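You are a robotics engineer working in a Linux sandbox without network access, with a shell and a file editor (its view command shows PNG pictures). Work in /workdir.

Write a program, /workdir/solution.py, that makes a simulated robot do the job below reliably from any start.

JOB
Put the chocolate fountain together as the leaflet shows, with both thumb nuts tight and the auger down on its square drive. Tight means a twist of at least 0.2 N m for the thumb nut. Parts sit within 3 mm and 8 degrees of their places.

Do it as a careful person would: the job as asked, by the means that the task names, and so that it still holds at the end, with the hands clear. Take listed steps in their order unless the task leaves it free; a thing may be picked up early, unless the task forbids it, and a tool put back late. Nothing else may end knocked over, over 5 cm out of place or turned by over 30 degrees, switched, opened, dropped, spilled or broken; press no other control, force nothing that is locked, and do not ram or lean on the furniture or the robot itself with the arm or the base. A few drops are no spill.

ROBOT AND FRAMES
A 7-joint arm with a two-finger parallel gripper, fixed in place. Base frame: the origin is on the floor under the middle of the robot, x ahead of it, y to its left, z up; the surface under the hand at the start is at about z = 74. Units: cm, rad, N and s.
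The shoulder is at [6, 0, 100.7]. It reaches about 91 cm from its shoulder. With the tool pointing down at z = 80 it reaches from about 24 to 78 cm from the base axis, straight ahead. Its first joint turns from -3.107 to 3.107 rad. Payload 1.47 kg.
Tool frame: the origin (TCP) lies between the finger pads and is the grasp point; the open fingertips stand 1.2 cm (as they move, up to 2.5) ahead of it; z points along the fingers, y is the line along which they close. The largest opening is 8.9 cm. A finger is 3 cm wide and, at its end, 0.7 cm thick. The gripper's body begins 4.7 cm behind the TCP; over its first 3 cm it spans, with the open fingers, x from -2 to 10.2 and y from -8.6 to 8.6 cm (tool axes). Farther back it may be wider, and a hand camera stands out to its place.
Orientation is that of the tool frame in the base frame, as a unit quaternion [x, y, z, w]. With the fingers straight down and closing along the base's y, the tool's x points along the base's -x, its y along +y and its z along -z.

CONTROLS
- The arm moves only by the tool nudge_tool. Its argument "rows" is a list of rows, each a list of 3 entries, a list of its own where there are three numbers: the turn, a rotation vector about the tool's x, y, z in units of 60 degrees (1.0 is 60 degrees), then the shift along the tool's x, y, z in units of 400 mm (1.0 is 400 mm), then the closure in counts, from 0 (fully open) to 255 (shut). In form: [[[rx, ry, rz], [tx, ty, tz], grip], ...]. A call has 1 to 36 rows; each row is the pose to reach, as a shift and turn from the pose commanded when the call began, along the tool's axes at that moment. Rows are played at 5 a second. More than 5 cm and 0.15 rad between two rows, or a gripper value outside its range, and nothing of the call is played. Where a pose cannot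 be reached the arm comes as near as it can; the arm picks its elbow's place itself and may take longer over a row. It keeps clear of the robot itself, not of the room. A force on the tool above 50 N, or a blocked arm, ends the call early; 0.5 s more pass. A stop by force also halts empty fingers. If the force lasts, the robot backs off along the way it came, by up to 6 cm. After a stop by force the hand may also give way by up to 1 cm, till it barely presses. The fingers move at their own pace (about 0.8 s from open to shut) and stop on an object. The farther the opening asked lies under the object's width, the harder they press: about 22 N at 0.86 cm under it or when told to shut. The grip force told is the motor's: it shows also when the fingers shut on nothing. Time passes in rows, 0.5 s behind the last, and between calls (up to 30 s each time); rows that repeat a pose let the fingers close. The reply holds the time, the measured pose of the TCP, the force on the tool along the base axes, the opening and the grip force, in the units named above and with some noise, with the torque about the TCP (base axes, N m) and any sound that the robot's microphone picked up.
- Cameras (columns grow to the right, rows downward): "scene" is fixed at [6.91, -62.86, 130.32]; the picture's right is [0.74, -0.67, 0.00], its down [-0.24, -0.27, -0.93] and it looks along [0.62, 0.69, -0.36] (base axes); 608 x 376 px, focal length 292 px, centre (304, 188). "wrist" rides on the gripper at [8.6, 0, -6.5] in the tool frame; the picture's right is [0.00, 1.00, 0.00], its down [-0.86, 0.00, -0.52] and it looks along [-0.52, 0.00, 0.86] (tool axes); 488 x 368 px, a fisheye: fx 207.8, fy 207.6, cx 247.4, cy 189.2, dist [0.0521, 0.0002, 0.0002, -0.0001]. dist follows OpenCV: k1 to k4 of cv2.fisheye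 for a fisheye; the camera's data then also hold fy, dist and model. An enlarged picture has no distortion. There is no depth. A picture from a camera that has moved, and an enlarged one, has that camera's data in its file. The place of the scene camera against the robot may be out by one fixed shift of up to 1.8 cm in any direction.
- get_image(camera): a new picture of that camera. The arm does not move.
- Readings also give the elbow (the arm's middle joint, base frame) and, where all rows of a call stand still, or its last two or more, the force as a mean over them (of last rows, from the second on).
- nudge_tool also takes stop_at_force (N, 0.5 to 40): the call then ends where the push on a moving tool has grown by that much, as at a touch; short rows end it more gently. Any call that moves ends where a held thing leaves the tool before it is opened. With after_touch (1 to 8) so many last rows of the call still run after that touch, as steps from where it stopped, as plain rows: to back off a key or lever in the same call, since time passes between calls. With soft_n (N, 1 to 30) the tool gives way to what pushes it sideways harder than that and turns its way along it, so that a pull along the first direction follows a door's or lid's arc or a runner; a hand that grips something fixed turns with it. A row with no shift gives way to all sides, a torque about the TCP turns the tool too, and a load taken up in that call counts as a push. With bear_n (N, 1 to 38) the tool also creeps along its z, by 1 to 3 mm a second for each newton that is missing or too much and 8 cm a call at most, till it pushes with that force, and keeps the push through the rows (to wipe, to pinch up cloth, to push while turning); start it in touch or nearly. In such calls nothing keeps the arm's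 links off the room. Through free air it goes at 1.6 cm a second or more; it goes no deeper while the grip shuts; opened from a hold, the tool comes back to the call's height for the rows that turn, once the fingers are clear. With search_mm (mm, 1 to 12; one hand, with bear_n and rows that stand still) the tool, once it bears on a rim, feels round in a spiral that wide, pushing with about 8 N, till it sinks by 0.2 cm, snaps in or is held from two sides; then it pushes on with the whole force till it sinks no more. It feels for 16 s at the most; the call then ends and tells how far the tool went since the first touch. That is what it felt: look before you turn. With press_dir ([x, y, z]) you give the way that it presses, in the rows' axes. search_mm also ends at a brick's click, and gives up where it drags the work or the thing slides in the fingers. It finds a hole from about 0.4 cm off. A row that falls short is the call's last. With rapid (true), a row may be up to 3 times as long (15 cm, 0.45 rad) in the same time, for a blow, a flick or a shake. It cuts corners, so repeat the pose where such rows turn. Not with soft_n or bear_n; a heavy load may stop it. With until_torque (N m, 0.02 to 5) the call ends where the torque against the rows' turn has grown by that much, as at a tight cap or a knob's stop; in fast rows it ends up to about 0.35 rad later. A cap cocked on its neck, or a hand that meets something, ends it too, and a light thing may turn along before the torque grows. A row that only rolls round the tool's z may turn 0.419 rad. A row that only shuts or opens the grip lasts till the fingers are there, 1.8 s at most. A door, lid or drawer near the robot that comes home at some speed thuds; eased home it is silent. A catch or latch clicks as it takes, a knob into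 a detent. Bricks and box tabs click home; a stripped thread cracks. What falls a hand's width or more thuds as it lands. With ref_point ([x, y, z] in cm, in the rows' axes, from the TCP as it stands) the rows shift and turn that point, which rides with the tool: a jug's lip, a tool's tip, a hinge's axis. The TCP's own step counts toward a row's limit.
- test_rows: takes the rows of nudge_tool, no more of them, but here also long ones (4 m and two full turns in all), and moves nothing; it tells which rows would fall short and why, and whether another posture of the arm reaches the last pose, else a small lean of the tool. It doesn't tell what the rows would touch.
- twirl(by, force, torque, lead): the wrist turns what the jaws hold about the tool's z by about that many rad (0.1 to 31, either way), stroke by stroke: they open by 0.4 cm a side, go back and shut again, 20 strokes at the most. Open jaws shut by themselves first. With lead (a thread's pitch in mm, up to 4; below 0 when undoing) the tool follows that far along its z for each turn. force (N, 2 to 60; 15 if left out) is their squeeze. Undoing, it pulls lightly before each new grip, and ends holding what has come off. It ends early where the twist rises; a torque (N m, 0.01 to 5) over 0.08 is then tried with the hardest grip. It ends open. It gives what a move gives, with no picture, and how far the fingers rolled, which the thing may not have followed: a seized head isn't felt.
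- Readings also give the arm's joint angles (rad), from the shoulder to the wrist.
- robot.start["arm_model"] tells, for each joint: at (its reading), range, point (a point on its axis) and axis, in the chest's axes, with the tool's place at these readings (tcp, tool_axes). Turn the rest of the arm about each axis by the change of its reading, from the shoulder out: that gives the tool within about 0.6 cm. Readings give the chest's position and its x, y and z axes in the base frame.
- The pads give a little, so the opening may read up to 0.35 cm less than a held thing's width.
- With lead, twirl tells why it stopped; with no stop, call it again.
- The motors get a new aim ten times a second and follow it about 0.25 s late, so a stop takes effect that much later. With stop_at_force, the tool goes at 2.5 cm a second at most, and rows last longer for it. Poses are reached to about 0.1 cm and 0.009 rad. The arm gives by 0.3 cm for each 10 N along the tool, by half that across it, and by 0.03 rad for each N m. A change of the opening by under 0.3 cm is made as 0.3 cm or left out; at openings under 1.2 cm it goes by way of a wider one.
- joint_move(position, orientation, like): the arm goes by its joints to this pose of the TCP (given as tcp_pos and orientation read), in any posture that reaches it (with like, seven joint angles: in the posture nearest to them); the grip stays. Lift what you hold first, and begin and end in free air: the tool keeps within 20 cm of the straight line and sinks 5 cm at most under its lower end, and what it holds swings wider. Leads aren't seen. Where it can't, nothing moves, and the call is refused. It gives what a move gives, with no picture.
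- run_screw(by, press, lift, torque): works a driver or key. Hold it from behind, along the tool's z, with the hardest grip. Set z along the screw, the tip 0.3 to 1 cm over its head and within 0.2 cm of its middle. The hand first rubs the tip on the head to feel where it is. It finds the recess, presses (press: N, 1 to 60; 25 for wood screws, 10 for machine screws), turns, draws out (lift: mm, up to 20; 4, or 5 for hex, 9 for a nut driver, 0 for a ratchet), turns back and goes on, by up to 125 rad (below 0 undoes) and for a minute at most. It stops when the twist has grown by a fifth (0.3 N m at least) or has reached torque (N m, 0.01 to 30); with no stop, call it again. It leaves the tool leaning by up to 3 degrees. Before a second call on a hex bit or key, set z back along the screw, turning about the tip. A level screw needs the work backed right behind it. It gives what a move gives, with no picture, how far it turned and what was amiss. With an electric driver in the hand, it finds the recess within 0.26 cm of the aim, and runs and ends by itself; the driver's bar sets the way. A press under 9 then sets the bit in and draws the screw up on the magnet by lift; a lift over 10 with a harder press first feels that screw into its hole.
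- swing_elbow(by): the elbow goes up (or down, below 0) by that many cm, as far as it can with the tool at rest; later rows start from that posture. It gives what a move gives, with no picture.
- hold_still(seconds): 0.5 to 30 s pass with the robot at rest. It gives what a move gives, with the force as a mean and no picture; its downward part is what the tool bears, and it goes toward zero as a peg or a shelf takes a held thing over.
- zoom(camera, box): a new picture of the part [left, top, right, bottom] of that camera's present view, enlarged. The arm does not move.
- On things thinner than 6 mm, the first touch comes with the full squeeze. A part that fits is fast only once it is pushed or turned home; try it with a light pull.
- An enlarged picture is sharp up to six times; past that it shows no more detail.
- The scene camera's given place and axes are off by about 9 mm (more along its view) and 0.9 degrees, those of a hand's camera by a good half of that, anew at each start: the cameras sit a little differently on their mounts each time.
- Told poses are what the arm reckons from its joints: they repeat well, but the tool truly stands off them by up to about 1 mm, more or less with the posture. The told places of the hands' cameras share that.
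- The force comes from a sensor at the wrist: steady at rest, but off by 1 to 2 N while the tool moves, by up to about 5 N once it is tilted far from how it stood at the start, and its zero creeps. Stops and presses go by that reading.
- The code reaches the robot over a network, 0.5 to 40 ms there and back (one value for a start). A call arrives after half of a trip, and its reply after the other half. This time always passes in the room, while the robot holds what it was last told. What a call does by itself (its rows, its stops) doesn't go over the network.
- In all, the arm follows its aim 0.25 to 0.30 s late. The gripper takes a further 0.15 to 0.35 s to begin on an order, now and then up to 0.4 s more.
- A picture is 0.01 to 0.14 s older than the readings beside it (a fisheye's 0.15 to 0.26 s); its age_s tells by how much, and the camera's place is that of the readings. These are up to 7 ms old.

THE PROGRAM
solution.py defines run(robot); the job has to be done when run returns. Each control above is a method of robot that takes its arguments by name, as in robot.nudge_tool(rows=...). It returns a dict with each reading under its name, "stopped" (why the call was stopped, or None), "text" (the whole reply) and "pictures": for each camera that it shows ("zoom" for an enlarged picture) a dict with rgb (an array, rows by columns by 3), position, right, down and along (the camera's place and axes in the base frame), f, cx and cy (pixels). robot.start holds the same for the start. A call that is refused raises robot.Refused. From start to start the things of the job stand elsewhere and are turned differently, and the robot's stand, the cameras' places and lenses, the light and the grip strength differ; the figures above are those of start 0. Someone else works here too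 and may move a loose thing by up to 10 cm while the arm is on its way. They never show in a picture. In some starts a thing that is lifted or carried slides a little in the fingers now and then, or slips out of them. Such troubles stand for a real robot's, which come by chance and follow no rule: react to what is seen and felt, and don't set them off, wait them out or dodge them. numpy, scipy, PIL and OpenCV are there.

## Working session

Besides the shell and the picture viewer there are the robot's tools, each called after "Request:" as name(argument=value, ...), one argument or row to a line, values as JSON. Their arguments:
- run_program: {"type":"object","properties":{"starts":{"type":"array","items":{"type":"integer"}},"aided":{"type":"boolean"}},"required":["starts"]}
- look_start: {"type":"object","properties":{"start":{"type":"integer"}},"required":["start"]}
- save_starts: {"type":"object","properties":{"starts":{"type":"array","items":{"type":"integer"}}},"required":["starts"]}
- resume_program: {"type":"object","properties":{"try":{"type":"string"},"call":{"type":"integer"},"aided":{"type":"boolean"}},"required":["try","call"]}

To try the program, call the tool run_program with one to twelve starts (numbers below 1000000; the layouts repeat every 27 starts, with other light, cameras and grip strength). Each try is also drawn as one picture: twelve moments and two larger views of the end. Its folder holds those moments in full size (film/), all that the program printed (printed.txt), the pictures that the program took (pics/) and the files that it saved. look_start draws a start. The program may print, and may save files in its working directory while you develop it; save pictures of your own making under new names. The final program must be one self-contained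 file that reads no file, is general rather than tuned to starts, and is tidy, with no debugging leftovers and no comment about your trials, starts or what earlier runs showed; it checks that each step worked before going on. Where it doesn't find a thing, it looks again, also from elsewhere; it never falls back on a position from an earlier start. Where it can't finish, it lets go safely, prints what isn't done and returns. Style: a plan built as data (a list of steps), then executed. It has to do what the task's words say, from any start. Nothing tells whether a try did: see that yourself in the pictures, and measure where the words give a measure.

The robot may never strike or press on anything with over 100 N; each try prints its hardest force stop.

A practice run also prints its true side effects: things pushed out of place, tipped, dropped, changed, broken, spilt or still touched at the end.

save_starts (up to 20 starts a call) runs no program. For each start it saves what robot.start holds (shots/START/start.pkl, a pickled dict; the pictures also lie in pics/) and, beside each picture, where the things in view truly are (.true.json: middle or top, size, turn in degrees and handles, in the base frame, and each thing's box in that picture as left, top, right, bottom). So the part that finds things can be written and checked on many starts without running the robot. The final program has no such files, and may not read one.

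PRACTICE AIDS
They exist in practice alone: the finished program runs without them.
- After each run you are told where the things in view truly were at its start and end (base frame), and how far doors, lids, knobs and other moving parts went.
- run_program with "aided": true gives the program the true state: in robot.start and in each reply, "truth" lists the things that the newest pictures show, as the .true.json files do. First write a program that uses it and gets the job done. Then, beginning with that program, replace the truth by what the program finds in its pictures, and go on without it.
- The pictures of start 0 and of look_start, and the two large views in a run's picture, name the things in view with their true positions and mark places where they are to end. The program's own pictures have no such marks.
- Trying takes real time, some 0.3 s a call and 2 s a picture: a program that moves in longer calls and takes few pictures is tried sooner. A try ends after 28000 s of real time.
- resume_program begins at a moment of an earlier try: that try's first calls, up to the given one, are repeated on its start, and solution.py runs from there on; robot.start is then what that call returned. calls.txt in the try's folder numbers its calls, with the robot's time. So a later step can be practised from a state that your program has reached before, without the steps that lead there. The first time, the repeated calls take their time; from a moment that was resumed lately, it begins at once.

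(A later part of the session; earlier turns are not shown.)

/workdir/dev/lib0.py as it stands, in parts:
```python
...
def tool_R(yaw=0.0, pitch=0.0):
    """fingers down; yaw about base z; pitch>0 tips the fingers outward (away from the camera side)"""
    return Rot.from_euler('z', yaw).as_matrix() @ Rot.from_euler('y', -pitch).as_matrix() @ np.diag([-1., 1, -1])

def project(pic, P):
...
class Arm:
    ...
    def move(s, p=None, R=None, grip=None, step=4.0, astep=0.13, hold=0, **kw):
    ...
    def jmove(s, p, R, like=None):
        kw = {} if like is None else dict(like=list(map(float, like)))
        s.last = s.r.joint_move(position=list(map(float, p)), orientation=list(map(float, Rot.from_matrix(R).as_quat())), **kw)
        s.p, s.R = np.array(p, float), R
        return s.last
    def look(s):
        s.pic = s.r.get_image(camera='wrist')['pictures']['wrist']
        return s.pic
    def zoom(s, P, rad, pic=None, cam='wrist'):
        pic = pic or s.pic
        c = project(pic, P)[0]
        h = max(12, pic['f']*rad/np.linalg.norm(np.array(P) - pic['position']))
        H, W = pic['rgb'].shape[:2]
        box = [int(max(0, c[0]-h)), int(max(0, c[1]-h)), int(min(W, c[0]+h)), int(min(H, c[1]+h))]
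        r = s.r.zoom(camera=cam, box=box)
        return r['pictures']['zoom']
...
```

View /workdir/pics/a.png

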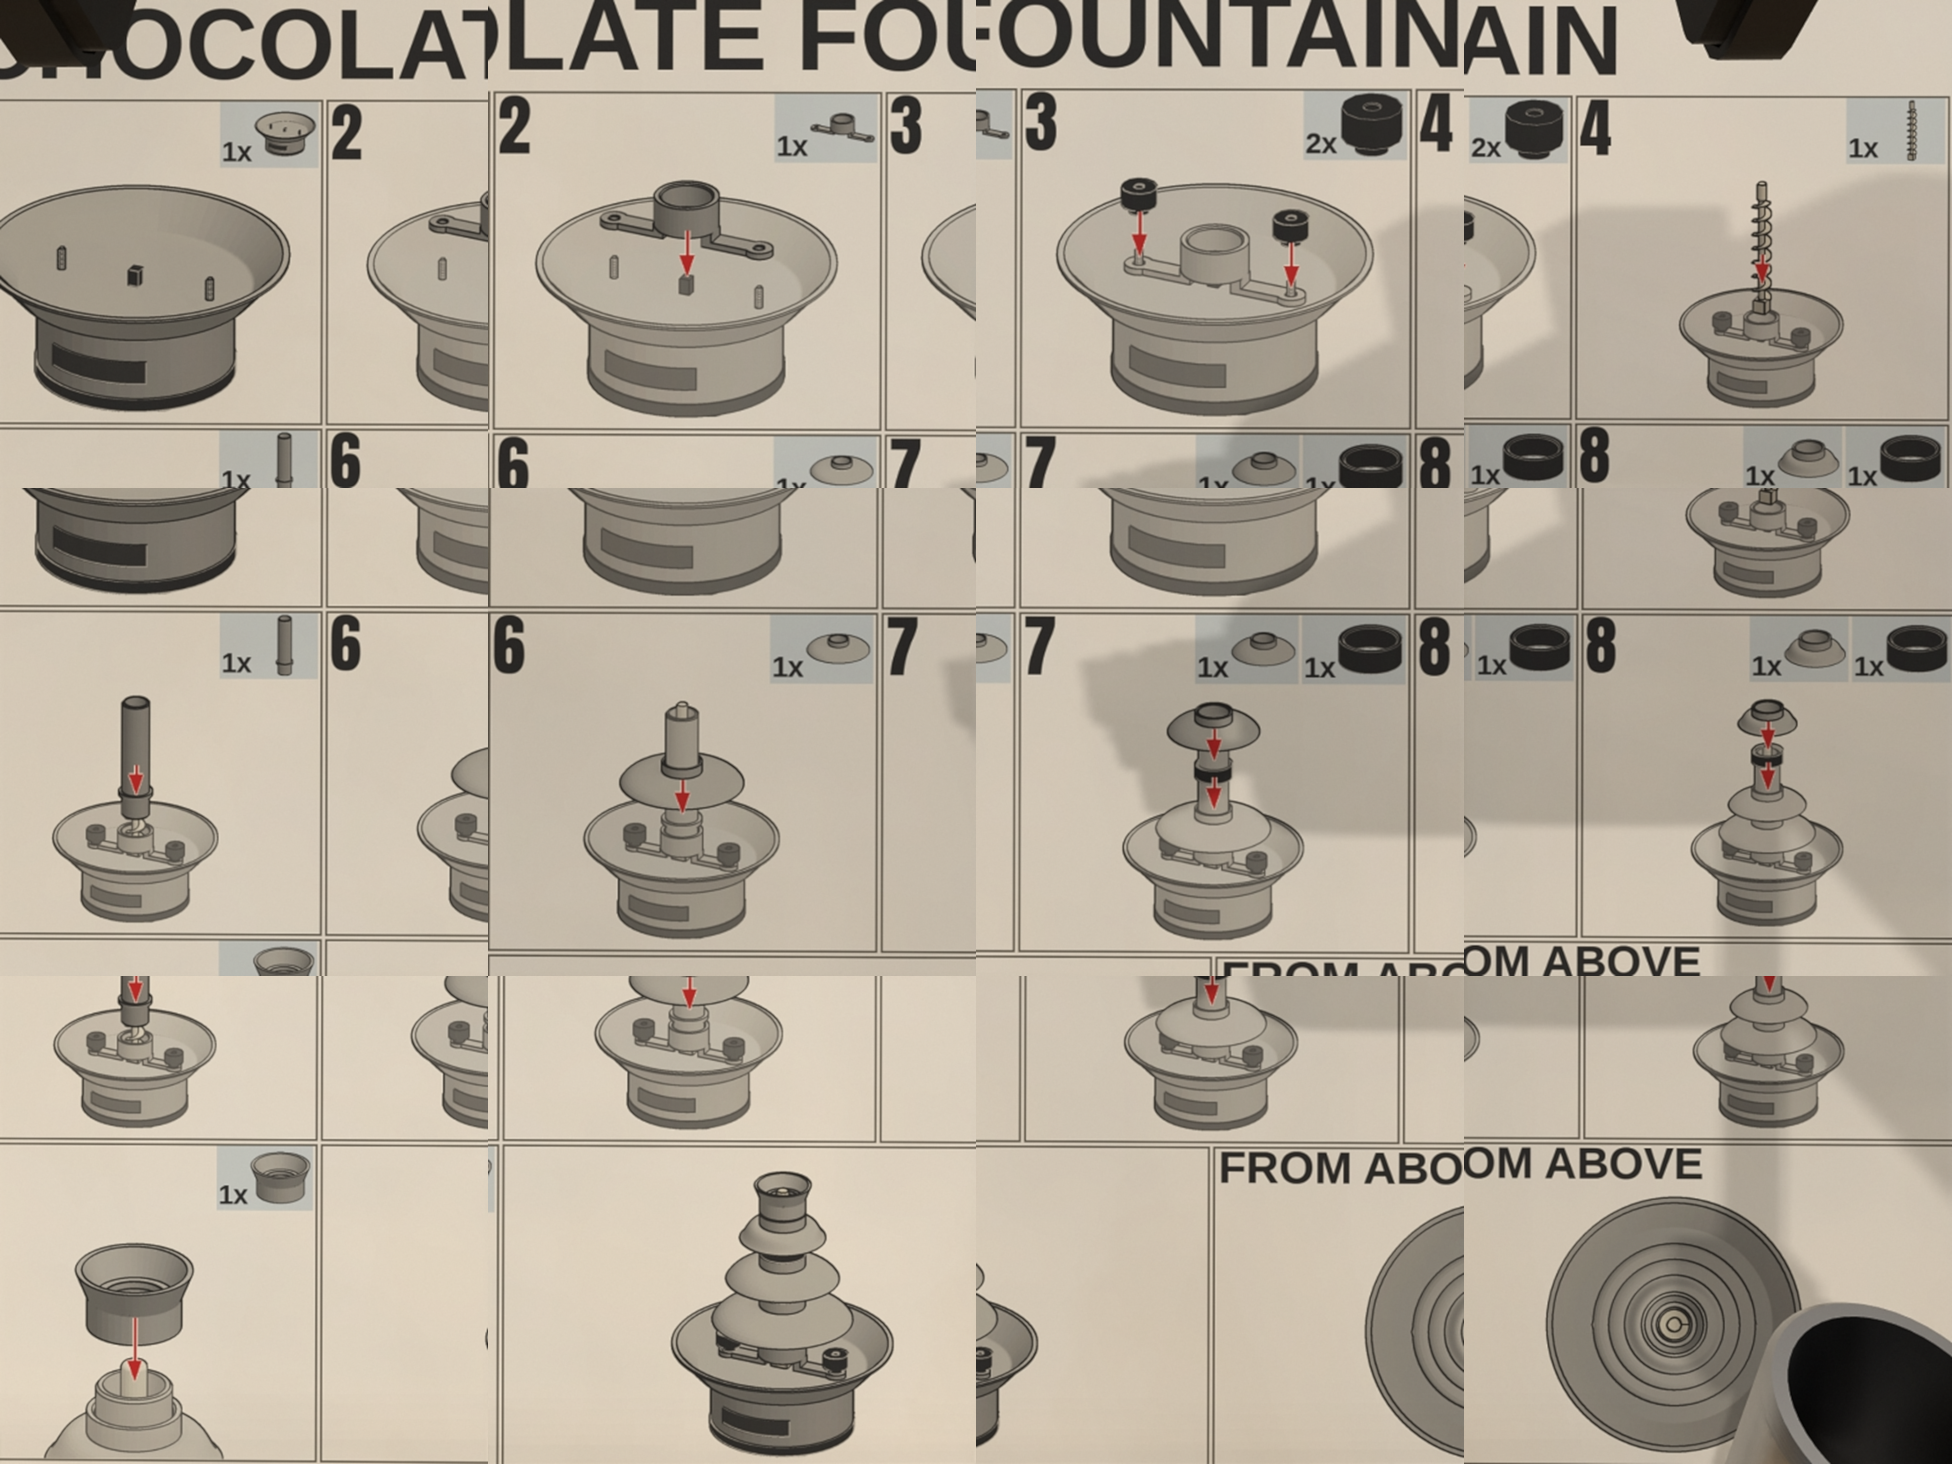

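View /workdir/pics/b.png

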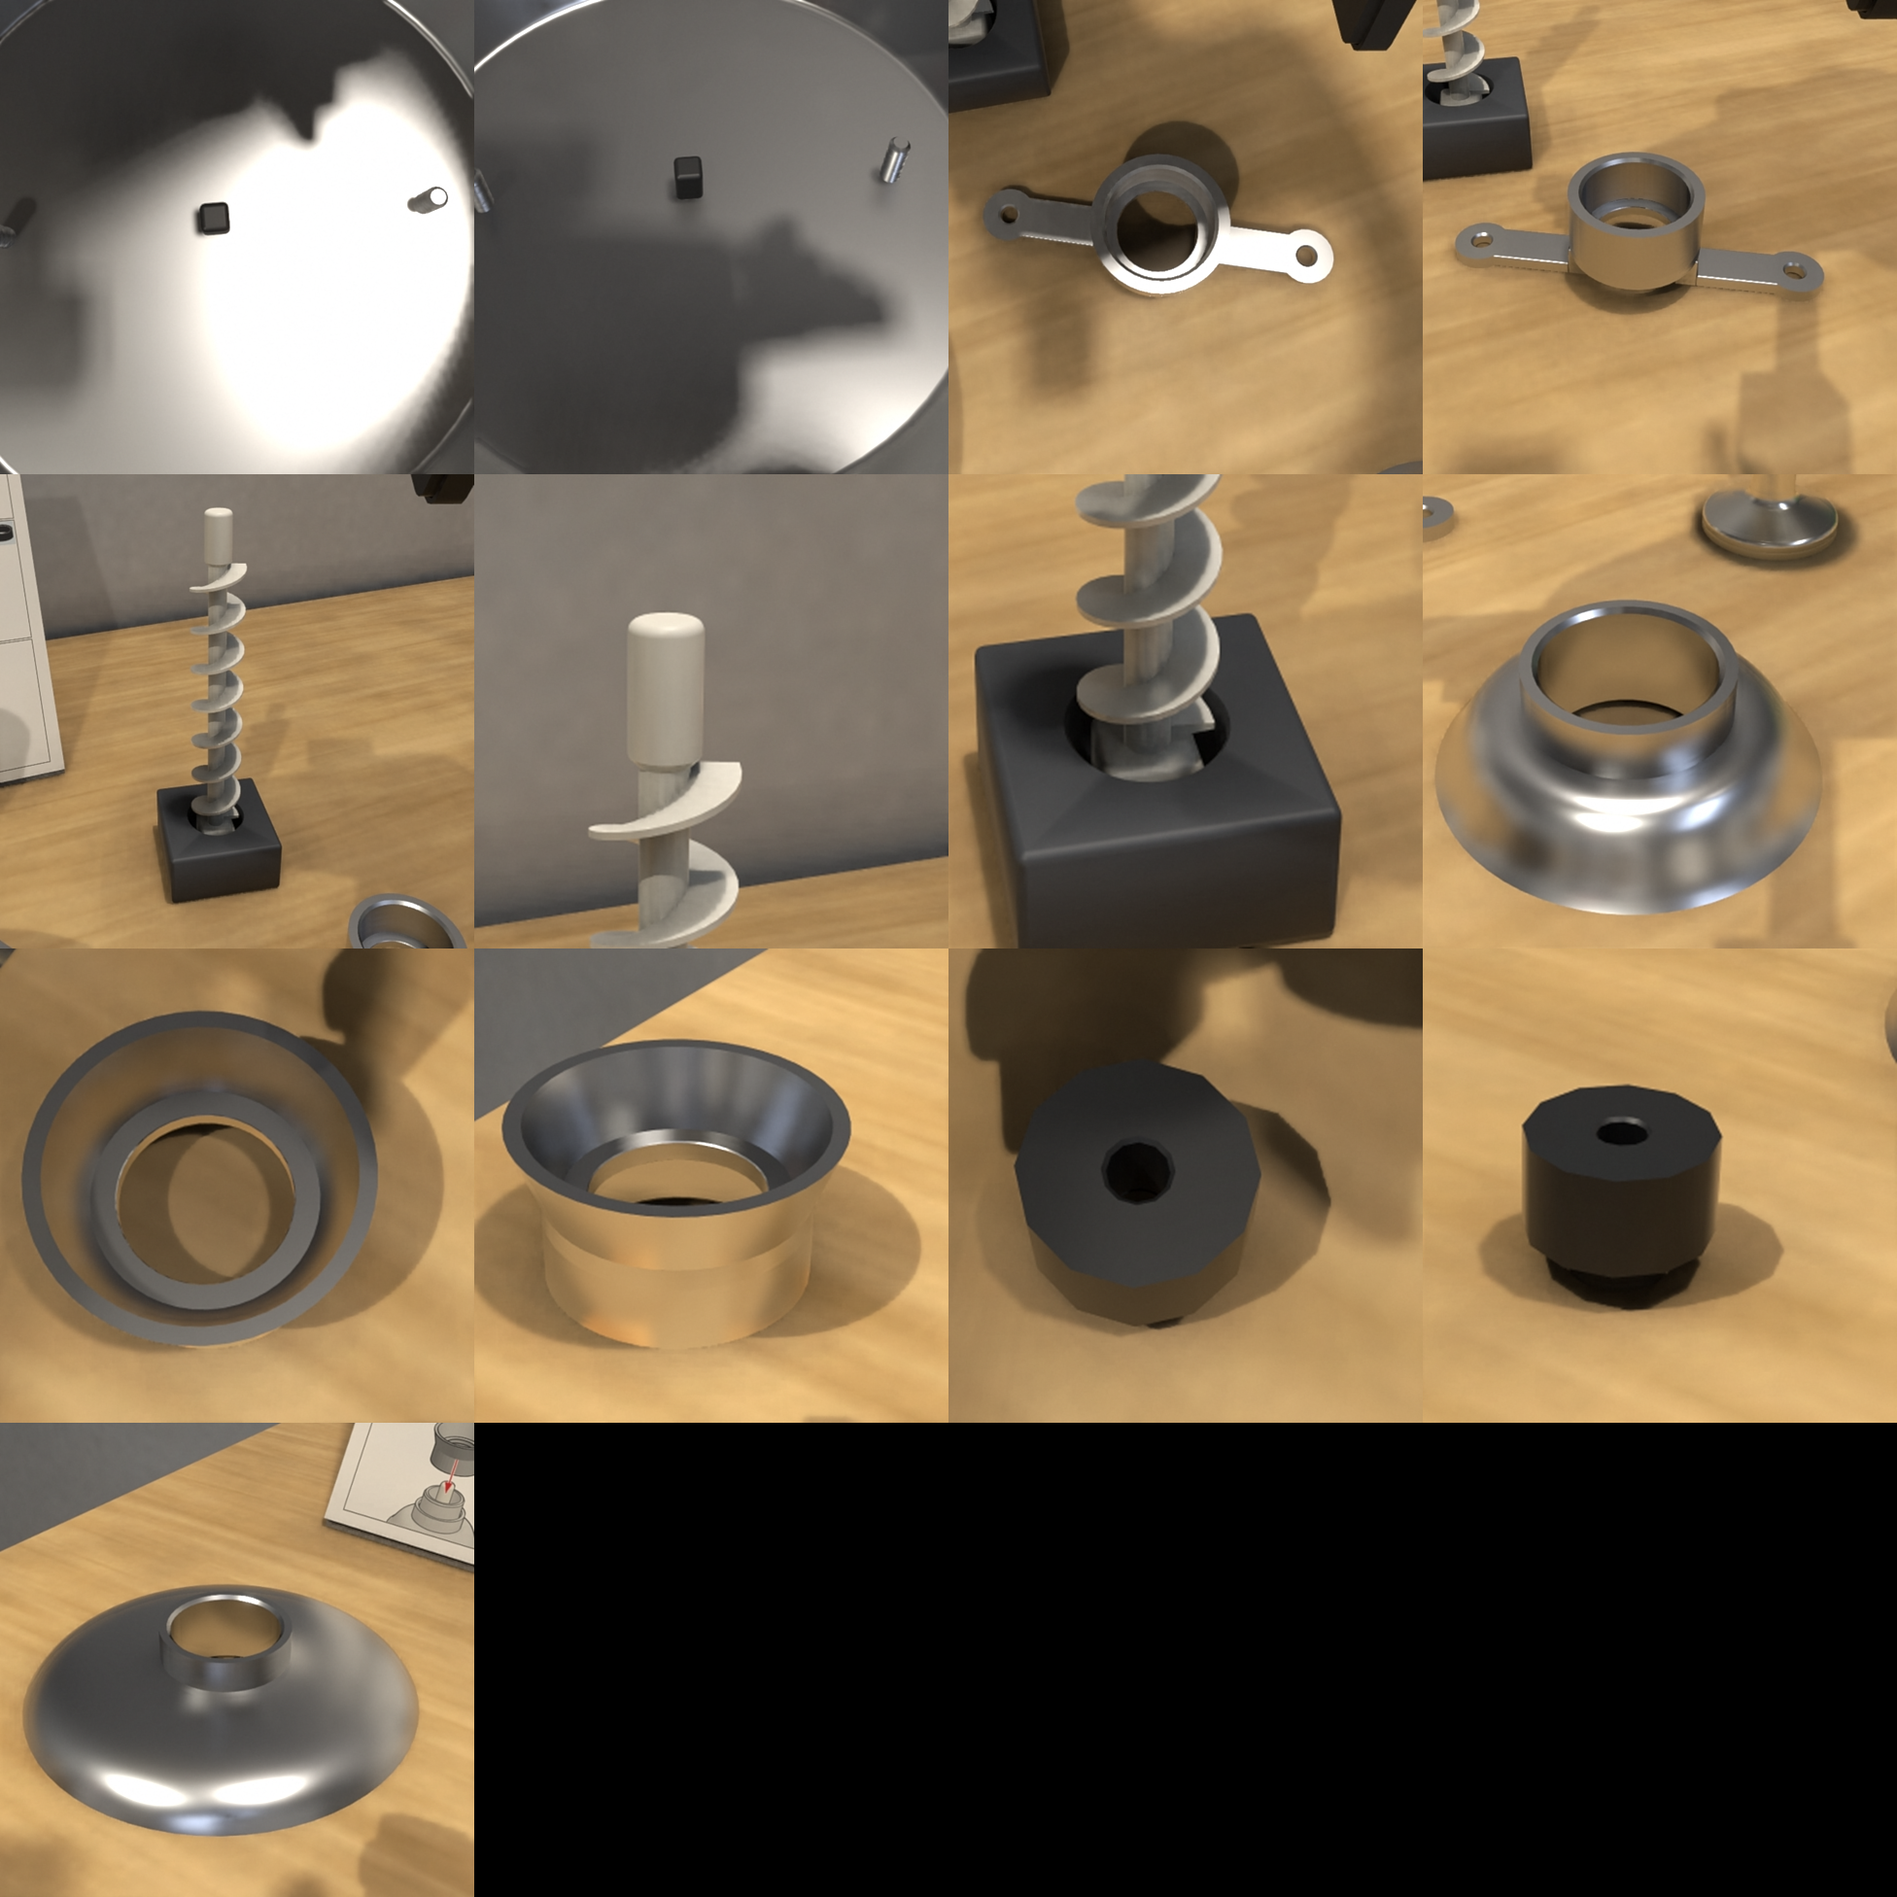

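```bash
cd /workdir; python3 - <<'E'
import json
S={}
for s in range(20):
    for c in ('scene','wrist'):
        for t in json.load(open(f'shots/{s}/pics/000_{c}.true.json'))['things']:
            S.setdefault(t['name'],set()).add((tuple(t['size']),tuple(t['foot_top_z']),t['tilt']))
for k,v in S.items(): print(k,v)
E
sed -i "s/if e > 0.3: print('  pos err'.*/if e > 0.3: print('  pos err', np.array(r['tcp_pos']) - s.p); s.sync()/" dev/lib0.py
cat > dev/t2.py <<'E'
def run(robot):
    A = Arm(robot)
    sc = robot.start['pictures']['scene']
    C = sc['position']; a = sc['along']
    print(sc['position'], a)
    P = np.array([48,-22,112.])
    d = P-C; az = np.arctan2(d[1],d[0])
    out=[]
    def shot(c, rad):
        z = A.zoom(A.p + A.R@np.array(c), rad, pic=sc, cam='scene')
        out.append((z, A.last['tcp_pos'], A.last['orientation'], A.last['grip_width'], A.last['joint angles']))
    A.jmove(P, tool_R(az-np.pi/2,0)); A.move(hold=3)
    shot([3,0,-8],14); shot([5,0,-4],8)
    A.move(grip=125,hold=6); shot([0,0,-1],4)
    A.move(R=tool_R(az,0),hold=3, grip=0)
    shot([0,0,-8],14)
    for g in (0,60,125,150,185,220,255):
        A.move(grip=g,hold=6); shot([0,0,-2],6); print(g, A.last['grip_width'], A.last['gripper_force'])
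        pic=A.look(); out.append((pic, A.last['tcp_pos'], A.last['orientation'], A.last['grip_width'], A.last['joint angles']))
    pickle.dump(out, open('out.pkl','wb'))
E
cat dev/lib0.py dev/t2.py > solution.py
```

```text
fountain base {((22.6, 22.6, 9.9), (74.0, 83.9), 0)}
column bracket {((14.1, 4.7, 3.6), (74.0, 77.6), 0)}
white auger {((2.7, 2.7, 19.8), (74.6, 94.4), 0)}
steel column {((4.7, 4.5, 17.0), (74.0, 91.0), 0)}
large tier {((14.4, 14.4, 2.8), (74.0, 76.8), 0)}
black spacer {((4.7, 4.5, 1.8), (74.0, 75.8), 0)}
medium tier {((11.6, 11.6, 2.8), (74.0, 76.8), 0)}
small tier {((8.8, 8.8, 2.8), (74.0, 76.8), 0)}
steel crown {((5.8, 5.5, 3.0), (74.0, 77.0), 0)}
thumb nut {((2.6, 2.6, 2.0), (74.0, 76.0), 0)}
silver trophy {((5.0, 4.8, 8.8), (74.0, 82.8), 0)}
auger holder {((6.0, 6.0, 3.0), (74.0, 77.0), 0)}
```

Request:
run_program(
  starts=[3],
  aided=true,
)

```text
start 3: the program ran to its end; ended at 28 s after 29 calls; force stops 0; side effects: none; picture: runs/005_start3/film.png
truly, at the start (base frame, cm): fountain base middle [64.2, -0.1, 78.9], turned -87.0 degrees; column bracket middle [70.8, -37.7, 75.8], turned 75.0 degrees; white auger middle [82.9, -15.0, 84.5], turned -89.0 degrees; steel column middle [63.9, -16.4, 82.5], turned 175.0 degrees; large tier middle [71.0, 21.3, 75.4], turned -91.0 degrees; black spacer middle [61.4, -31.4, 74.9], turned 11.0 degrees; medium tier middle [49.4, 23.5, 75.4], turned -177.0 degrees; black spacer middle [54.0, -16.2, 74.9], turned -88.0 degrees; small tier middle [51.0, -25.7, 75.4], turned -92.0 degrees; steel crown middle [60.5, 31.3, 75.5], turned -84.0 degrees; thumb nut middle [51.3, 36.7, 75.0], turned -4.0 degrees; thumb nut middle [76.5, 31.7, 75.0], turned 124.0 degrees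; silver trophy middle [59.2, -40.2, 78.4], turned -91.0 degrees
truly, at the end (base frame, cm): fountain base middle [64.2, -0.1, 78.9], turned -87.0 degrees; column bracket middle [70.8, -37.7, 75.8], turned 75.0 degrees; white auger middle [82.9, -15.0, 84.5], turned -89.0 degrees; steel column middle [63.9, -16.4, 82.5], turned 175.0 degrees; large tier middle [71.0, 21.3, 75.4], turned -91.0 degrees; black spacer middle [61.4, -31.4, 74.9], turned 11.0 degrees; medium tier middle [49.4, 23.5, 75.4], turned -177.0 degrees; black spacer middle [54.0, -16.2, 74.9], turned -88.0 degrees; small tier middle [51.0, -25.7, 75.4], turned -92.0 degrees; steel crown middle [60.5, 31.3, 75.5], turned -84.0 degrees; thumb nut middle [51.3, 36.7, 75.0], turned -4.0 degrees; thumb nut middle [76.5, 31.7, 75.0], turned 124.0 degrees; silver trophy middle [59.2, -40.2, 78.4], turned -91.0 degrees
[ 24.76 -49.56 130.13] [ 0.9   0.14 -0.42]
0 8.88 0.0
60 6.8 0.1
125 4.47 0.0
150 3.67 0.0
185 2.4 0.1
220 1.2 0.1
255 0.0 22.2
```

```bash
cd /workdir; cat > dev/grid.py <<'E'
import sys; sys.path.insert(0,'/workdir/dev')
from lib0 import *
out=pickle.load(open('/workdir/runs/005_start3/out.pkl','rb'))
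ims=[]
for i,(ax,off,step) in zip((0,1,2,3,4,8),((0,0,2),(0,0,1),(0,0,1),(1,0,2),(1,0,1),(1,0,1))):
    z,p,q,w,j=out[i]; R=Rot.from_quat(q).as_matrix(); p=np.array(p)
    # resample on the tool plane
    s=24 if step==2 else 48
    U,V=np.meshgrid(np.arange(624)/s,np.arange(720)/s)
    u0=(-9 if step==2 else -2.5) if ax==0 else -624/s/2
    if i==2: u0=-6
    U=U+u0; V=V+(-26 if step==2 else -11)
    P=np.zeros(U.shape+(3,)); P[...,ax]=U; P[...,2]=V
    uv=project(z,P.reshape(-1,3)@R.T+p).reshape(U.shape+(2,)).astype(np.float32)
    im=cv2.remap(z['rgb'],uv[...,0],uv[...,1],cv2.INTER_CUBIC)
    im=(255*(im/255.)**0.6).astype(np.uint8)
    for a in range(-30,30,step):
        for b in range(-30,6,step):
            x=int((a-u0)*s); y=int((b-V[0,0])*s)
            cv2.circle(im,(x,y),3 if (a==0 or b==0) else 1,(255,0,0),-1)
    ims.append(im)
cv2.imwrite('/workdir/pics/a.png',np.vstack([np.hstack(ims[:3]),np.hstack(ims[3:])])[...,::-1])
E
python3 dev/grid.py
```

```text
(no output)
```

View /workdir/pics/a.png

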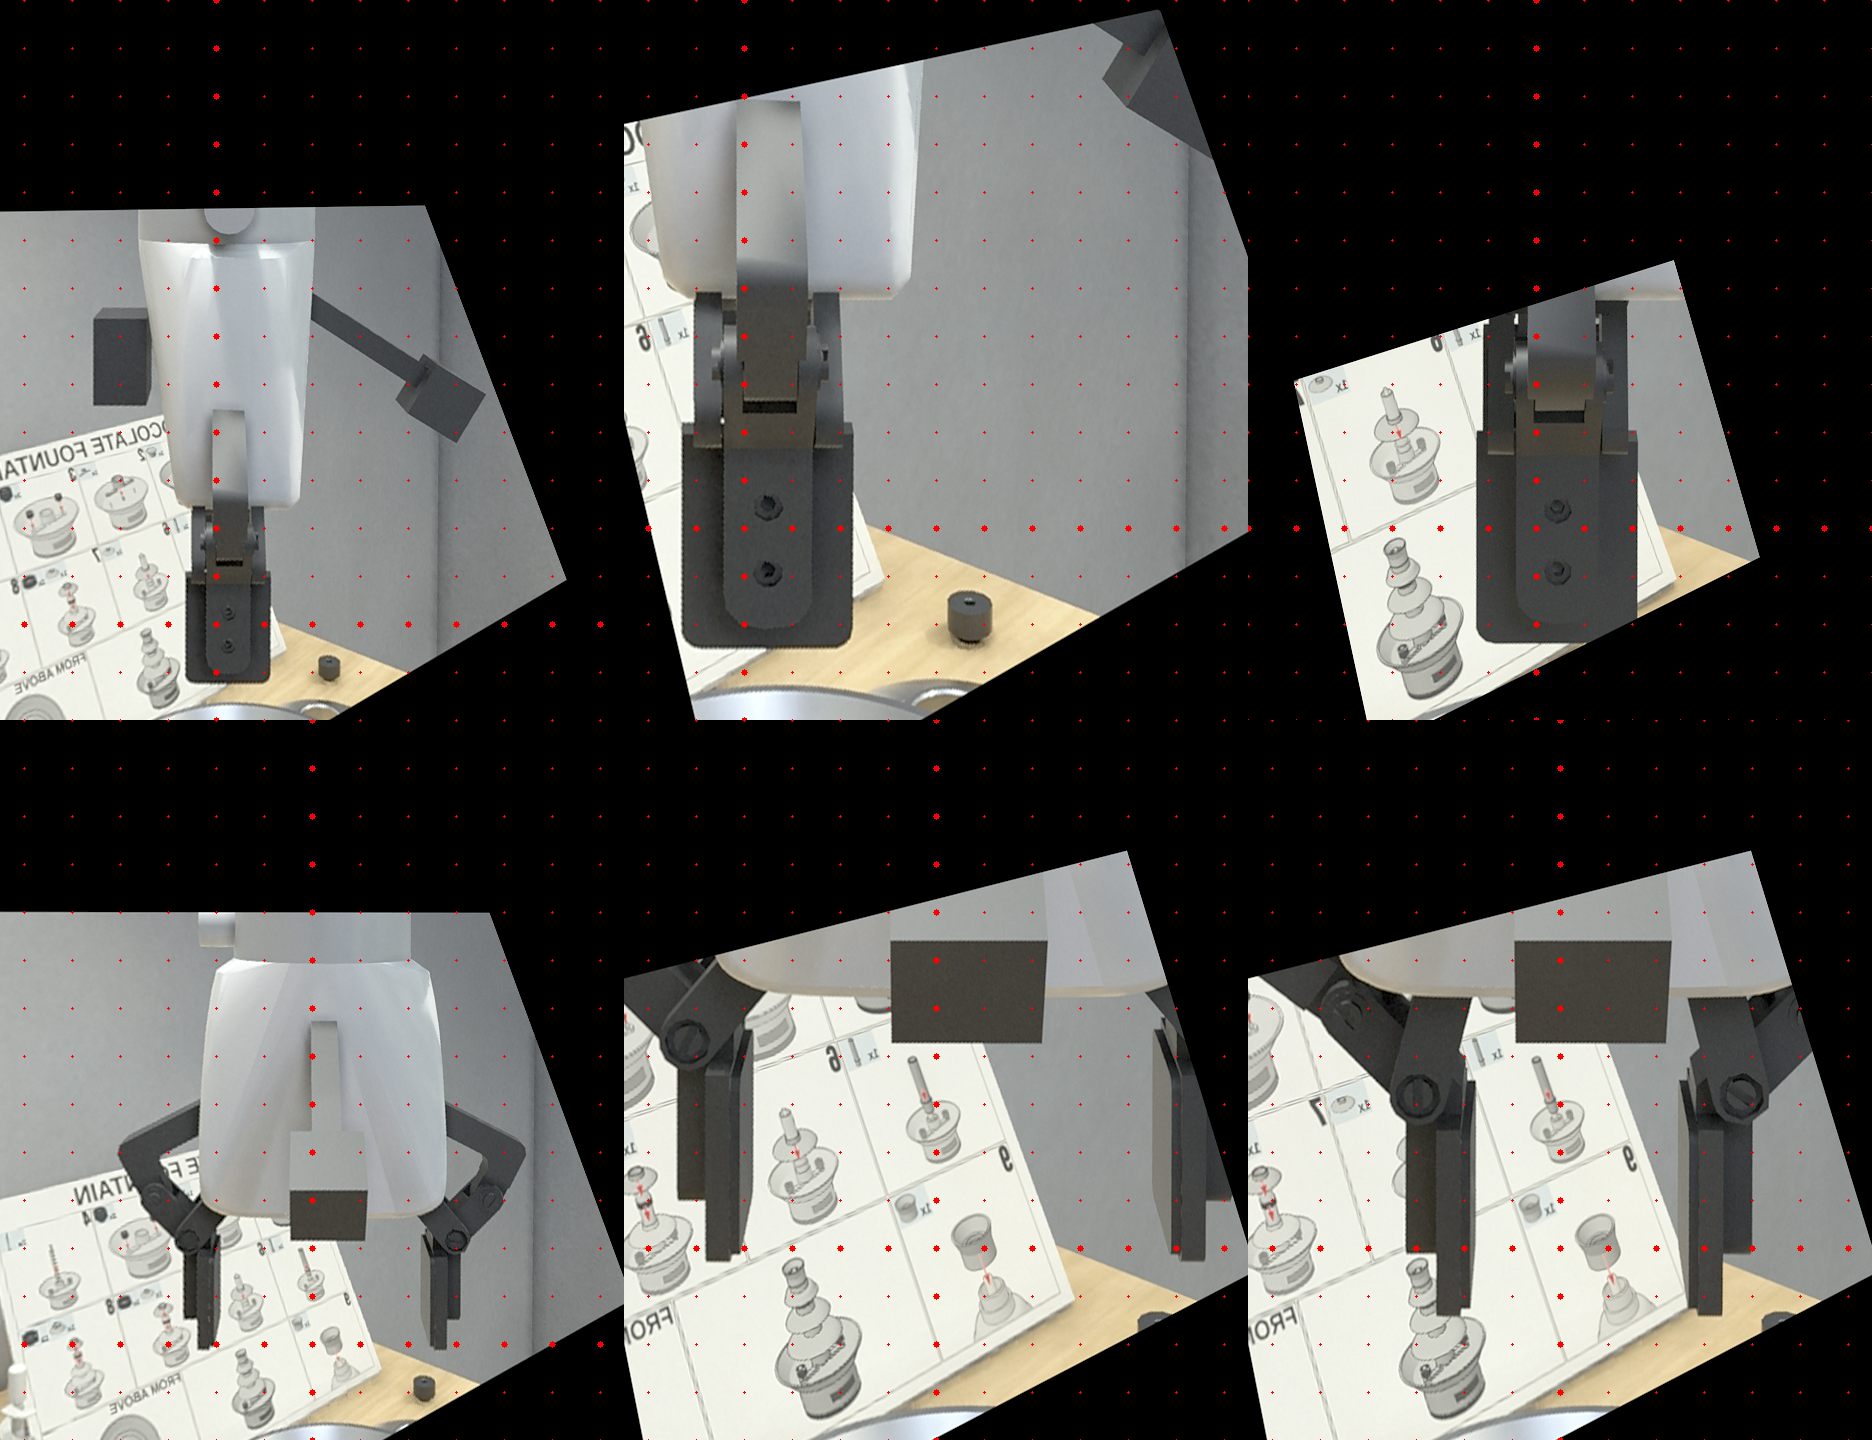

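```bash
cd /workdir; cat > dev/kin.py <<'E'
class Kin:
    def __init__(s, start):
        m = start['arm_model']
        s.C = np.array(start['chest axes'], float).T; s.o = np.array(start['chest position'], float)
        s.q0 = np.array(m['at']); s.lo, s.hi = np.array(m['range']).T
        s.pt = np.array(m['point']) @ s.C.T + s.o
        ax = np.array(m['axis']) @ s.C.T; s.ax = ax/np.linalg.norm(ax, axis=1)[:, None]
        s.tcp = s.C @ np.array(m['tcp']) + s.o; s.R0 = s.C @ np.array(m['tool_axes']).T
    def fk(s, q):
        n = len(q); R = np.tile(np.eye(3), (n, 1, 1)); t = np.zeros((n, 3)); P = []; A = []
        for j in range(7):
            P.append(R @ s.pt[j] + t); A.append(R @ s.ax[j])
            Rj = Rot.from_rotvec(np.outer(q[:, j] - s.q0[j], s.ax[j])).as_matrix()
            R = R @ Rj; t = P[-1] - R @ s.pt[j]
        return R @ s.tcp + t, R @ s.R0, np.stack(P, 1), np.stack(A, 1)
    def ik(s, p, R, q, iters=40):
        q = q.copy(); mid = (s.lo+s.hi)/2; half = (s.hi-s.lo)/2
        for it in range(iters):
            pp, RR, P, A = s.fk(q)
            e = np.concatenate([(p-pp)/30, Rot.from_matrix(R @ RR.transpose(0,2,1)).as_rotvec()], 1)
            J = np.concatenate([np.cross(A, pp[:,None]-P)/30, A], 2).transpose(0,2,1)
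            Jp = J.transpose(0,2,1) @ np.linalg.inv(J @ J.transpose(0,2,1) + 2e-3*np.eye(6))
            u = (q-mid)/half
            g = -np.sign(u)*np.maximum(np.abs(u)-0.8, 0)*3
            g[:,2] -= 0.1*q[:,2]*np.abs(np.sin(q[:,1]))
            if it > iters-8: g *= 0
            dq = g + (Jp @ (e - (J @ g[...,None])[...,0])[...,None])[...,0]
            dq *= np.minimum(1, 0.4/np.abs(dq).max(1, keepdims=True).clip(1e-9))
            q = np.clip(q+dq, s.lo+0.03, s.hi-0.03)
        return q, np.linalg.norm(e, axis=1)*30
    def posture(s, p, R, side):
        az = np.arctan2(p[:,1], p[:,0]-6)
        q = np.tile([0, 0, 0, 1.7, 0, 1.3, 0.], (len(p),1)); q[:,0] = az
        h = -R[:,:,0]
        psi = np.arctan2(h[:,1], h[:,0]) - az
        q[:,6] = np.clip(((-psi) % (2*np.pi)) - np.pi, -2.9, 2.9) if side == 0 else 0
        return s.ik(p, R, q)
E
cat > dev/t3.py <<'E'
import sys; sys.path.insert(0,'/workdir/dev')
from lib0 import *
exec(open('/workdir/dev/kin.py').read())
st=pickle.load(open('/workdir/shots/0/start.pkl','rb'))
K=Kin(st)
print(K.fk(np.array([[0,0,0,1.7,0,1.3,0.]]))[:2])
print(K.fk(np.array([[0,0,0,1.7,0,1.3,1.]]))[1])
for pitch in (0,45):
  for z in (77,90,105,120):
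    print('pitch',pitch,'z',z)
    for psi in (0,20,45,90,135,180):
        r=np.arange(18,86,4.)
        p=np.stack([6+r,0*r,z+0*r],1); R=np.tile(tool_R(np.radians(psi),np.radians(pitch)),(len(r),1,1))
        t=time.time(); q,e=K.posture(p,R,0)
        ok=e<0.1
        print('  psi',psi,''.join('#' if o else '.' for o in ok), r[ok][[0,-1]] if ok.any() else '', q[8], round(time.time()-t,2))
E
python3 dev/t3.py
```

```text
(array([[ 57.22,  -0.02, 109.91]]), array([[[ 0.99, -0.  ,  0.14],
        [-0.  , -1.  , -0.  ],
        [ 0.14, -0.  , -0.99]]]))
[[[ 0.53 -0.83  0.14]
  [-0.84 -0.54 -0.  ]
  [ 0.08 -0.12 -0.99]]]
pitch 0 z 77
  psi 0 .###.#########... [22. 70.] [-0.95  0.73  1.01  2.06 -0.86  0.85 -2.56] 0.02
  psi 20 .#############... [22. 70.] [ 0.55  0.49 -0.56  2.11  0.42  0.66  2.5 ] 0.02
  psi 45 .#############... [22. 70.] [ 0.    0.41  0.    2.12 -0.    0.61  2.36] 0.01
  psi 90 .#############... [22. 70.] [ 0.    0.41  0.    2.12 -0.    0.61  1.57] 0.01
  psi 135 .#############... [22. 70.] [ 0.    0.41  0.    2.12 -0.    0.61  0.79] 0.02
  psi 180 .#############... [22. 70.] [ 0.    0.41  0.    2.12 -0.    0.61 -0.  ] 0.01
pitch 0 z 90
  psi 0 #######.######... [18. 70.] [-1.22  0.71  1.44  1.98 -0.77  1.18 -2.61] 0.01
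  psi 20 ##############... [18. 70.] [ 0.65  0.22 -0.68  2.03  0.17  0.95  2.67] 0.01
  psi 45 ##############... [18. 70.] [ 0.    0.17  0.    2.03 -0.    0.94  2.36] 0.01
  psi 90 ##############... [18. 70.] [ 0.    0.17  0.    2.03 -0.    0.94  1.57] 0.01
  psi 135 ##############... [18. 70.] [ 0.    0.17  0.    2.03 -0.    0.94  0.79] 0.01
  psi 180 ##############... [18. 70.] [ 0.    0.17  0.    2.03 -0.    0.94 -0.  ] 0.01
pitch 0 z 105
  psi 0 #######..###..... [18. 62.] [-0.63  0.09  0.66  1.72 -0.06  1.35 -3.02] 0.01
  psi 20 ############..... [18. 62.] [ 0.28  0.07 -0.29  1.72  0.02  1.35  2.78] 0.01
  psi 45 ############..... [18. 62.] [ 0.    0.07  0.    1.72 -0.    1.35  2.36] 0.01
  psi 90 ############..... [18. 62.] [ 0.    0.07  0.    1.72 -0.    1.35  1.57] 0.01
  psi 135 ############..... [18. 62.] [ 0.    0.07  0.    1.72 -0.    1.35  0.79] 0.01
  psi 180 ############..... [18. 62.] [ 0.    0.07  0.    1.72 -0.    1.35 -0.  ] 0.01
pitch 0 z 120
  psi 0 #######.##....... [18. 54.] [-0.87  0.61  1.58  1.04 -0.68  2.   -2.75] 0.01
  psi 20 ##########....... [18. 54.] [ 0.52  0.26 -0.69  1.09  0.17  1.85  2.69] 0.01
  psi 45 ##########....... [18. 54.] [ 0.    0.22  0.    1.09 -0.    1.84  2.36] 0.01
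  psi 90 ##########....... [18. 54.] [ 0.    0.22  0.    1.09 -0.    1.84  1.57] 0.01
  psi 135 ##########....... [18. 54.] [ 0.    0.22  0.    1.09 -0.    1.84  0.79] 0.01
  psi 180 ##########....... [18. 54.] [ 0.    0.22  0.    1.09 -0.    1.84 -0.  ] 0.01
pitch 45 z 77
  psi 0 ....############# [34. 82.] [ 0.68  0.71 -0.78  2.58 -0.42 -0.86 -2.49] 0.01
  psi 20 ...############## [30. 82.] [ 0.12  0.35 -0.15  2.35  2.35  0.42  0.51] 0.01
  psi 45 ..############### [26. 82.] [-0.09  0.38 -0.08  2.31  1.69  0.64  0.67] 0.01
  psi 90 ##############... [18. 70.] [-0.25  0.6  -0.05  1.92  0.89  1.11  0.67] 0.01
  psi 135 ##########....... [18. 54.] [-0.18  0.9  -0.02  1.35  0.41  1.59  0.44] 0.01
  psi 180 #########........ [18. 50.] [ 0.    1.09  0.    0.99 -0.    1.85 -0.  ] 0.01
pitch 45 z 90
  psi 0 ....####.######## [34. 82.] [ 0.84  0.03 -0.86  2.69 -0.1  -0.35 -3.02] 0.01
  psi 20 ....############# [34. 82.] [ 0.64 -0.02 -0.6   2.44  1.74  0.21  1.17] 0.01
  psi 45 ..############### [26. 82.] [ 0.11  0.03 -0.28  2.38  1.29  0.65  1.14] 0.01
  psi 90 #############.... [18. 66.] [-0.23  0.35 -0.08  1.91  0.8   1.3   0.86] 0.01
  psi 135 ##########....... [18. 54.] [-0.19  0.72 -0.03  1.28  0.42  1.82  0.53] 0.01
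  psi 180 #########........ [18. 50.] [ 0.    0.96  0.    0.85 -0.    2.12 -0.  ] 0.01
pitch 45 z 105
  psi 0 .################ [22. 82.] [ 0.74 -0.48 -0.76  2.47 -0.88  0.33 -2.49] 0.01
  psi 20 ################# [18. 82.] [ 0.11 -0.35 -0.13  2.45  0.67  0.37  2.21] 0.01
  psi 45 ################. [18. 78.] [-0.03 -0.22 -0.17  2.25  0.86  0.83  1.63] 0.01
  psi 90 #############.... [18. 66.] [-0.23  0.2  -0.12  1.7   0.75  1.58  1.1 ] 0.01
  psi 135 #########........ [18. 50.] [-0.22  0.71 -0.02  0.89  0.49  2.2   0.7 ] 0.01
  psi 180 ########......... [18. 46.] [ 0.    1.1  -0.    0.17  0.    2.64 -0.  ] 0.01
pitch 45 z 120
  psi 0 ###########.####. [18. 78.] [ 1.18 -0.76 -0.8   2.09 -0.95  0.96 -2.5 ] 0.01
  psi 20 ################. [18. 78.] [-0.15 -0.41  0.03  2.1   0.48  0.78  2.45] 0.01
  psi 45 ##############... [18. 70.] [-0.11 -0.26 -0.13  1.9   0.69  1.13  1.93] 0.01
  psi 90 ###########...... [18. 58.] [-0.27  0.24 -0.12  1.24  0.8   1.91  1.35] 0.01
  psi 135 #######.......... [18. 42.] [-0.32  0.96  0.54  0.14  0.32  2.59  1.2 ] 0.01
  psi 180 #####............ [18. 34.] [ 0.    0.93 -0.    0.14  0.    2.83 -0.  ] 0.01
```

```bash
cd /workdir; cat > dev/meas.py <<'E'
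import sys, json, glob; sys.path.insert(0,'/workdir/dev')
from lib0 import *
from scipy.ndimage import map_coordinates, maximum_filter
from scipy.optimize import minimize
def load(f):
    d=json.load(open(f[:-4]+'.json')); d={k:(np.array(v) if isinstance(v,list) else v) for k,v in d.items()}
    d['rgb']=cv2.imread(f)[...,::-1].copy(); return d
def grads(pic,sig=1.0):
    im=np.sqrt(pic['rgb'].astype(np.float32)+4)
    im=cv2.GaussianBlur(im,(0,0),sig)
    return cv2.Sobel(im,-1,1,0)/8, cv2.Sobel(im,-1,0,1)/8
A=np.linspace(0,2*np.pi,120,endpoint=False); U=np.stack([np.cos(A),np.sin(A),0*A],1); T=np.stack([-np.sin(A),np.cos(A),0*A],1)
def cscore(pic,G,c,r,z,sat=0.3):
    P=c+U*r+[0,0,z]; uv=project(pic,P); t=project(pic,P+T*.01)-uv; t/=np.linalg.norm(t,axis=1)[:,None]
    u=uv.astype(np.float32)
    gx=cv2.remap(G[0],u[None,:,0],u[None,:,1],cv2.INTER_LINEAR)[0]; gy=cv2.remap(G[1],u[None,:,0],u[None,:,1],cv2.INTER_LINEAR)[0]
    g=np.linalg.norm(gx*t[:,1:2]-gy*t[:,:1],axis=1)
    return np.mean(g/(g+sat))
def fit(pic,c,circ,span=1.0):
    G=grads(pic,3); c=np.array(c,float)
    ray=c+[0,0,circ[0][1]]-pic['position']; ray/=np.linalg.norm(ray); e1=np.cross(ray,[0,0,1]); e1/=np.linalg.norm(e1); e2=np.cross(ray,e1)
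    f=lambda x:-sum(cscore(pic,G,x,r,z) for r,z in circ)
    c=min((c+a*e1+b*e2 for a in np.arange(-span,span,.07) for b in np.arange(-span,span,.07)),key=f)
    for s in (3,1.0):
        G=grads(pic,s); c=minimize(f,c,method='Nelder-Mead',options=dict(initial_simplex=np.vstack([c,c+.05*e1,c+.05*e2,c+.3*ray]),xatol=.002)).x
    return c
def peaks(pic,c,rs,zs,n=10):
    G=grads(pic,1.0)
    S=np.array([[cscore(pic,G,c,r,z) for r in rs] for z in zs])
    I=np.argwhere(S==maximum_filter(S,(9,5))); I=sorted(I,key=lambda i:-S[tuple(i)])[:n]
    return [(round(rs[j],2),round(zs[i],2),round(S[i,j],2)) for i,j in I]
def draw(pic,c,circ,scale=1):
    im=cv2.resize(pic['rgb'],None,fx=scale,fy=scale,interpolation=cv2.INTER_CUBIC)
    for k,(r,z,*_) in enumerate(circ):
        uv=(project(pic,c+U*r+[0,0,z])+.5)*scale-.5
        col=[(255,0,0),(0,255,0),(0,0,255),(255,0,255),(0,255,255),(255,255,0),(255,128,0),(255,255,255)][k%8]
        for p in uv[::2]: cv2.circle(im,(int(round(p[0])),int(round(p[1]))),1,col,-1)
    return im
if __name__=='__main__':
    fs=sorted(glob.glob('/workdir/runs/004_start0/pics/*zoom.png'))[12:]
    ims=[]
    for i,c,circ,rmax,zmax in [(3,(61.2,-14.8,74),[(2.35,3.6)],2.7,3.8),(7,(46.3,-20.8,74),[(4.4,0),(2.25,2.8)],4.6,3),(9,(51.4,42.6,74),[(2.75,3.0)],3,3.2),(8,(51.4,42.6,74),[(2.75,3.0)],3,3.2),(11,(37.6,14.2,74),None,0,0),(12,(65,35,74),[(7.2,0),(2.25,2.8)],7.4,3)]:
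        if circ is None: continue
        p=load(fs[i]); c1=fit(p,c,circ); pk=peaks(p,c1,np.arange(1,rmax,.02),np.arange(-.2,zmax,.03),8)
        print(i,c1-c,[tuple(map(float,x)) for x in pk]); ims.append(draw(p,c1,pk)[:488,:488])
    ims.append(ims[0]*0)
    cv2.imwrite('/workdir/pics/a.png',np.vstack([np.hstack(ims[:3]),np.hstack(ims[3:6])])[::-1,::-1,::-1])
E
python3 dev/meas.py
```

```text
3 [ 1.3   0.12 -1.05] [(2.08, 3.25, 0.76), (2.18, 3.4, 0.74), (2.6, 3.37, 0.7), (2.58, 0.79, 0.59), (2.36, 3.61, 0.58), (2.04, 3.49, 0.56), (2.38, 0.52, 0.55), (2.26, 3.04, 0.55)]
7 [ 0.23  0.46 -0.19] [(2.06, 2.74, 0.71), (1.94, 2.62, 0.69), (2.34, 2.74, 0.65), (1.68, 0.31, 0.56), (2.18, 2.86, 0.53), (1.58, 0.19, 0.53), (4.38, -0.05, 0.51), (1.9, 0.07, 0.51)]
9 [-0.16  0.38 -0.38] [(2.74, 3.01, 0.56), (1.22, 1.81, 0.54), (1.06, 1.93, 0.52), (1.42, 1.96, 0.44), (1.24, 2.05, 0.42), (1.14, 2.14, 0.37), (2.46, 3.01, 0.36), (1.14, 0.67, 0.35)]
8 [-0.42  0.54 -0.47] [(1.52, 0.76, 0.51), (1.82, 0.04, 0.49), (1.56, 1.09, 0.49), (2.1, 1.12, 0.45), (2.74, 3.01, 0.45), (2.14, 1.45, 0.44), (1.88, 0.28, 0.42), (2.26, 0.64, 0.41)]
12 [-0.26  0.43 -0.21] [(1.96, 2.59, 0.74), (2.06, 2.71, 0.72), (7.2, -0.02, 0.64), (6.72, 0.46, 0.55), (1.78, 2.92, 0.47), (6.02, 0.94, 0.47), (2.4, 2.98, 0.45), (1.22, 0.61, 0.45)]
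```

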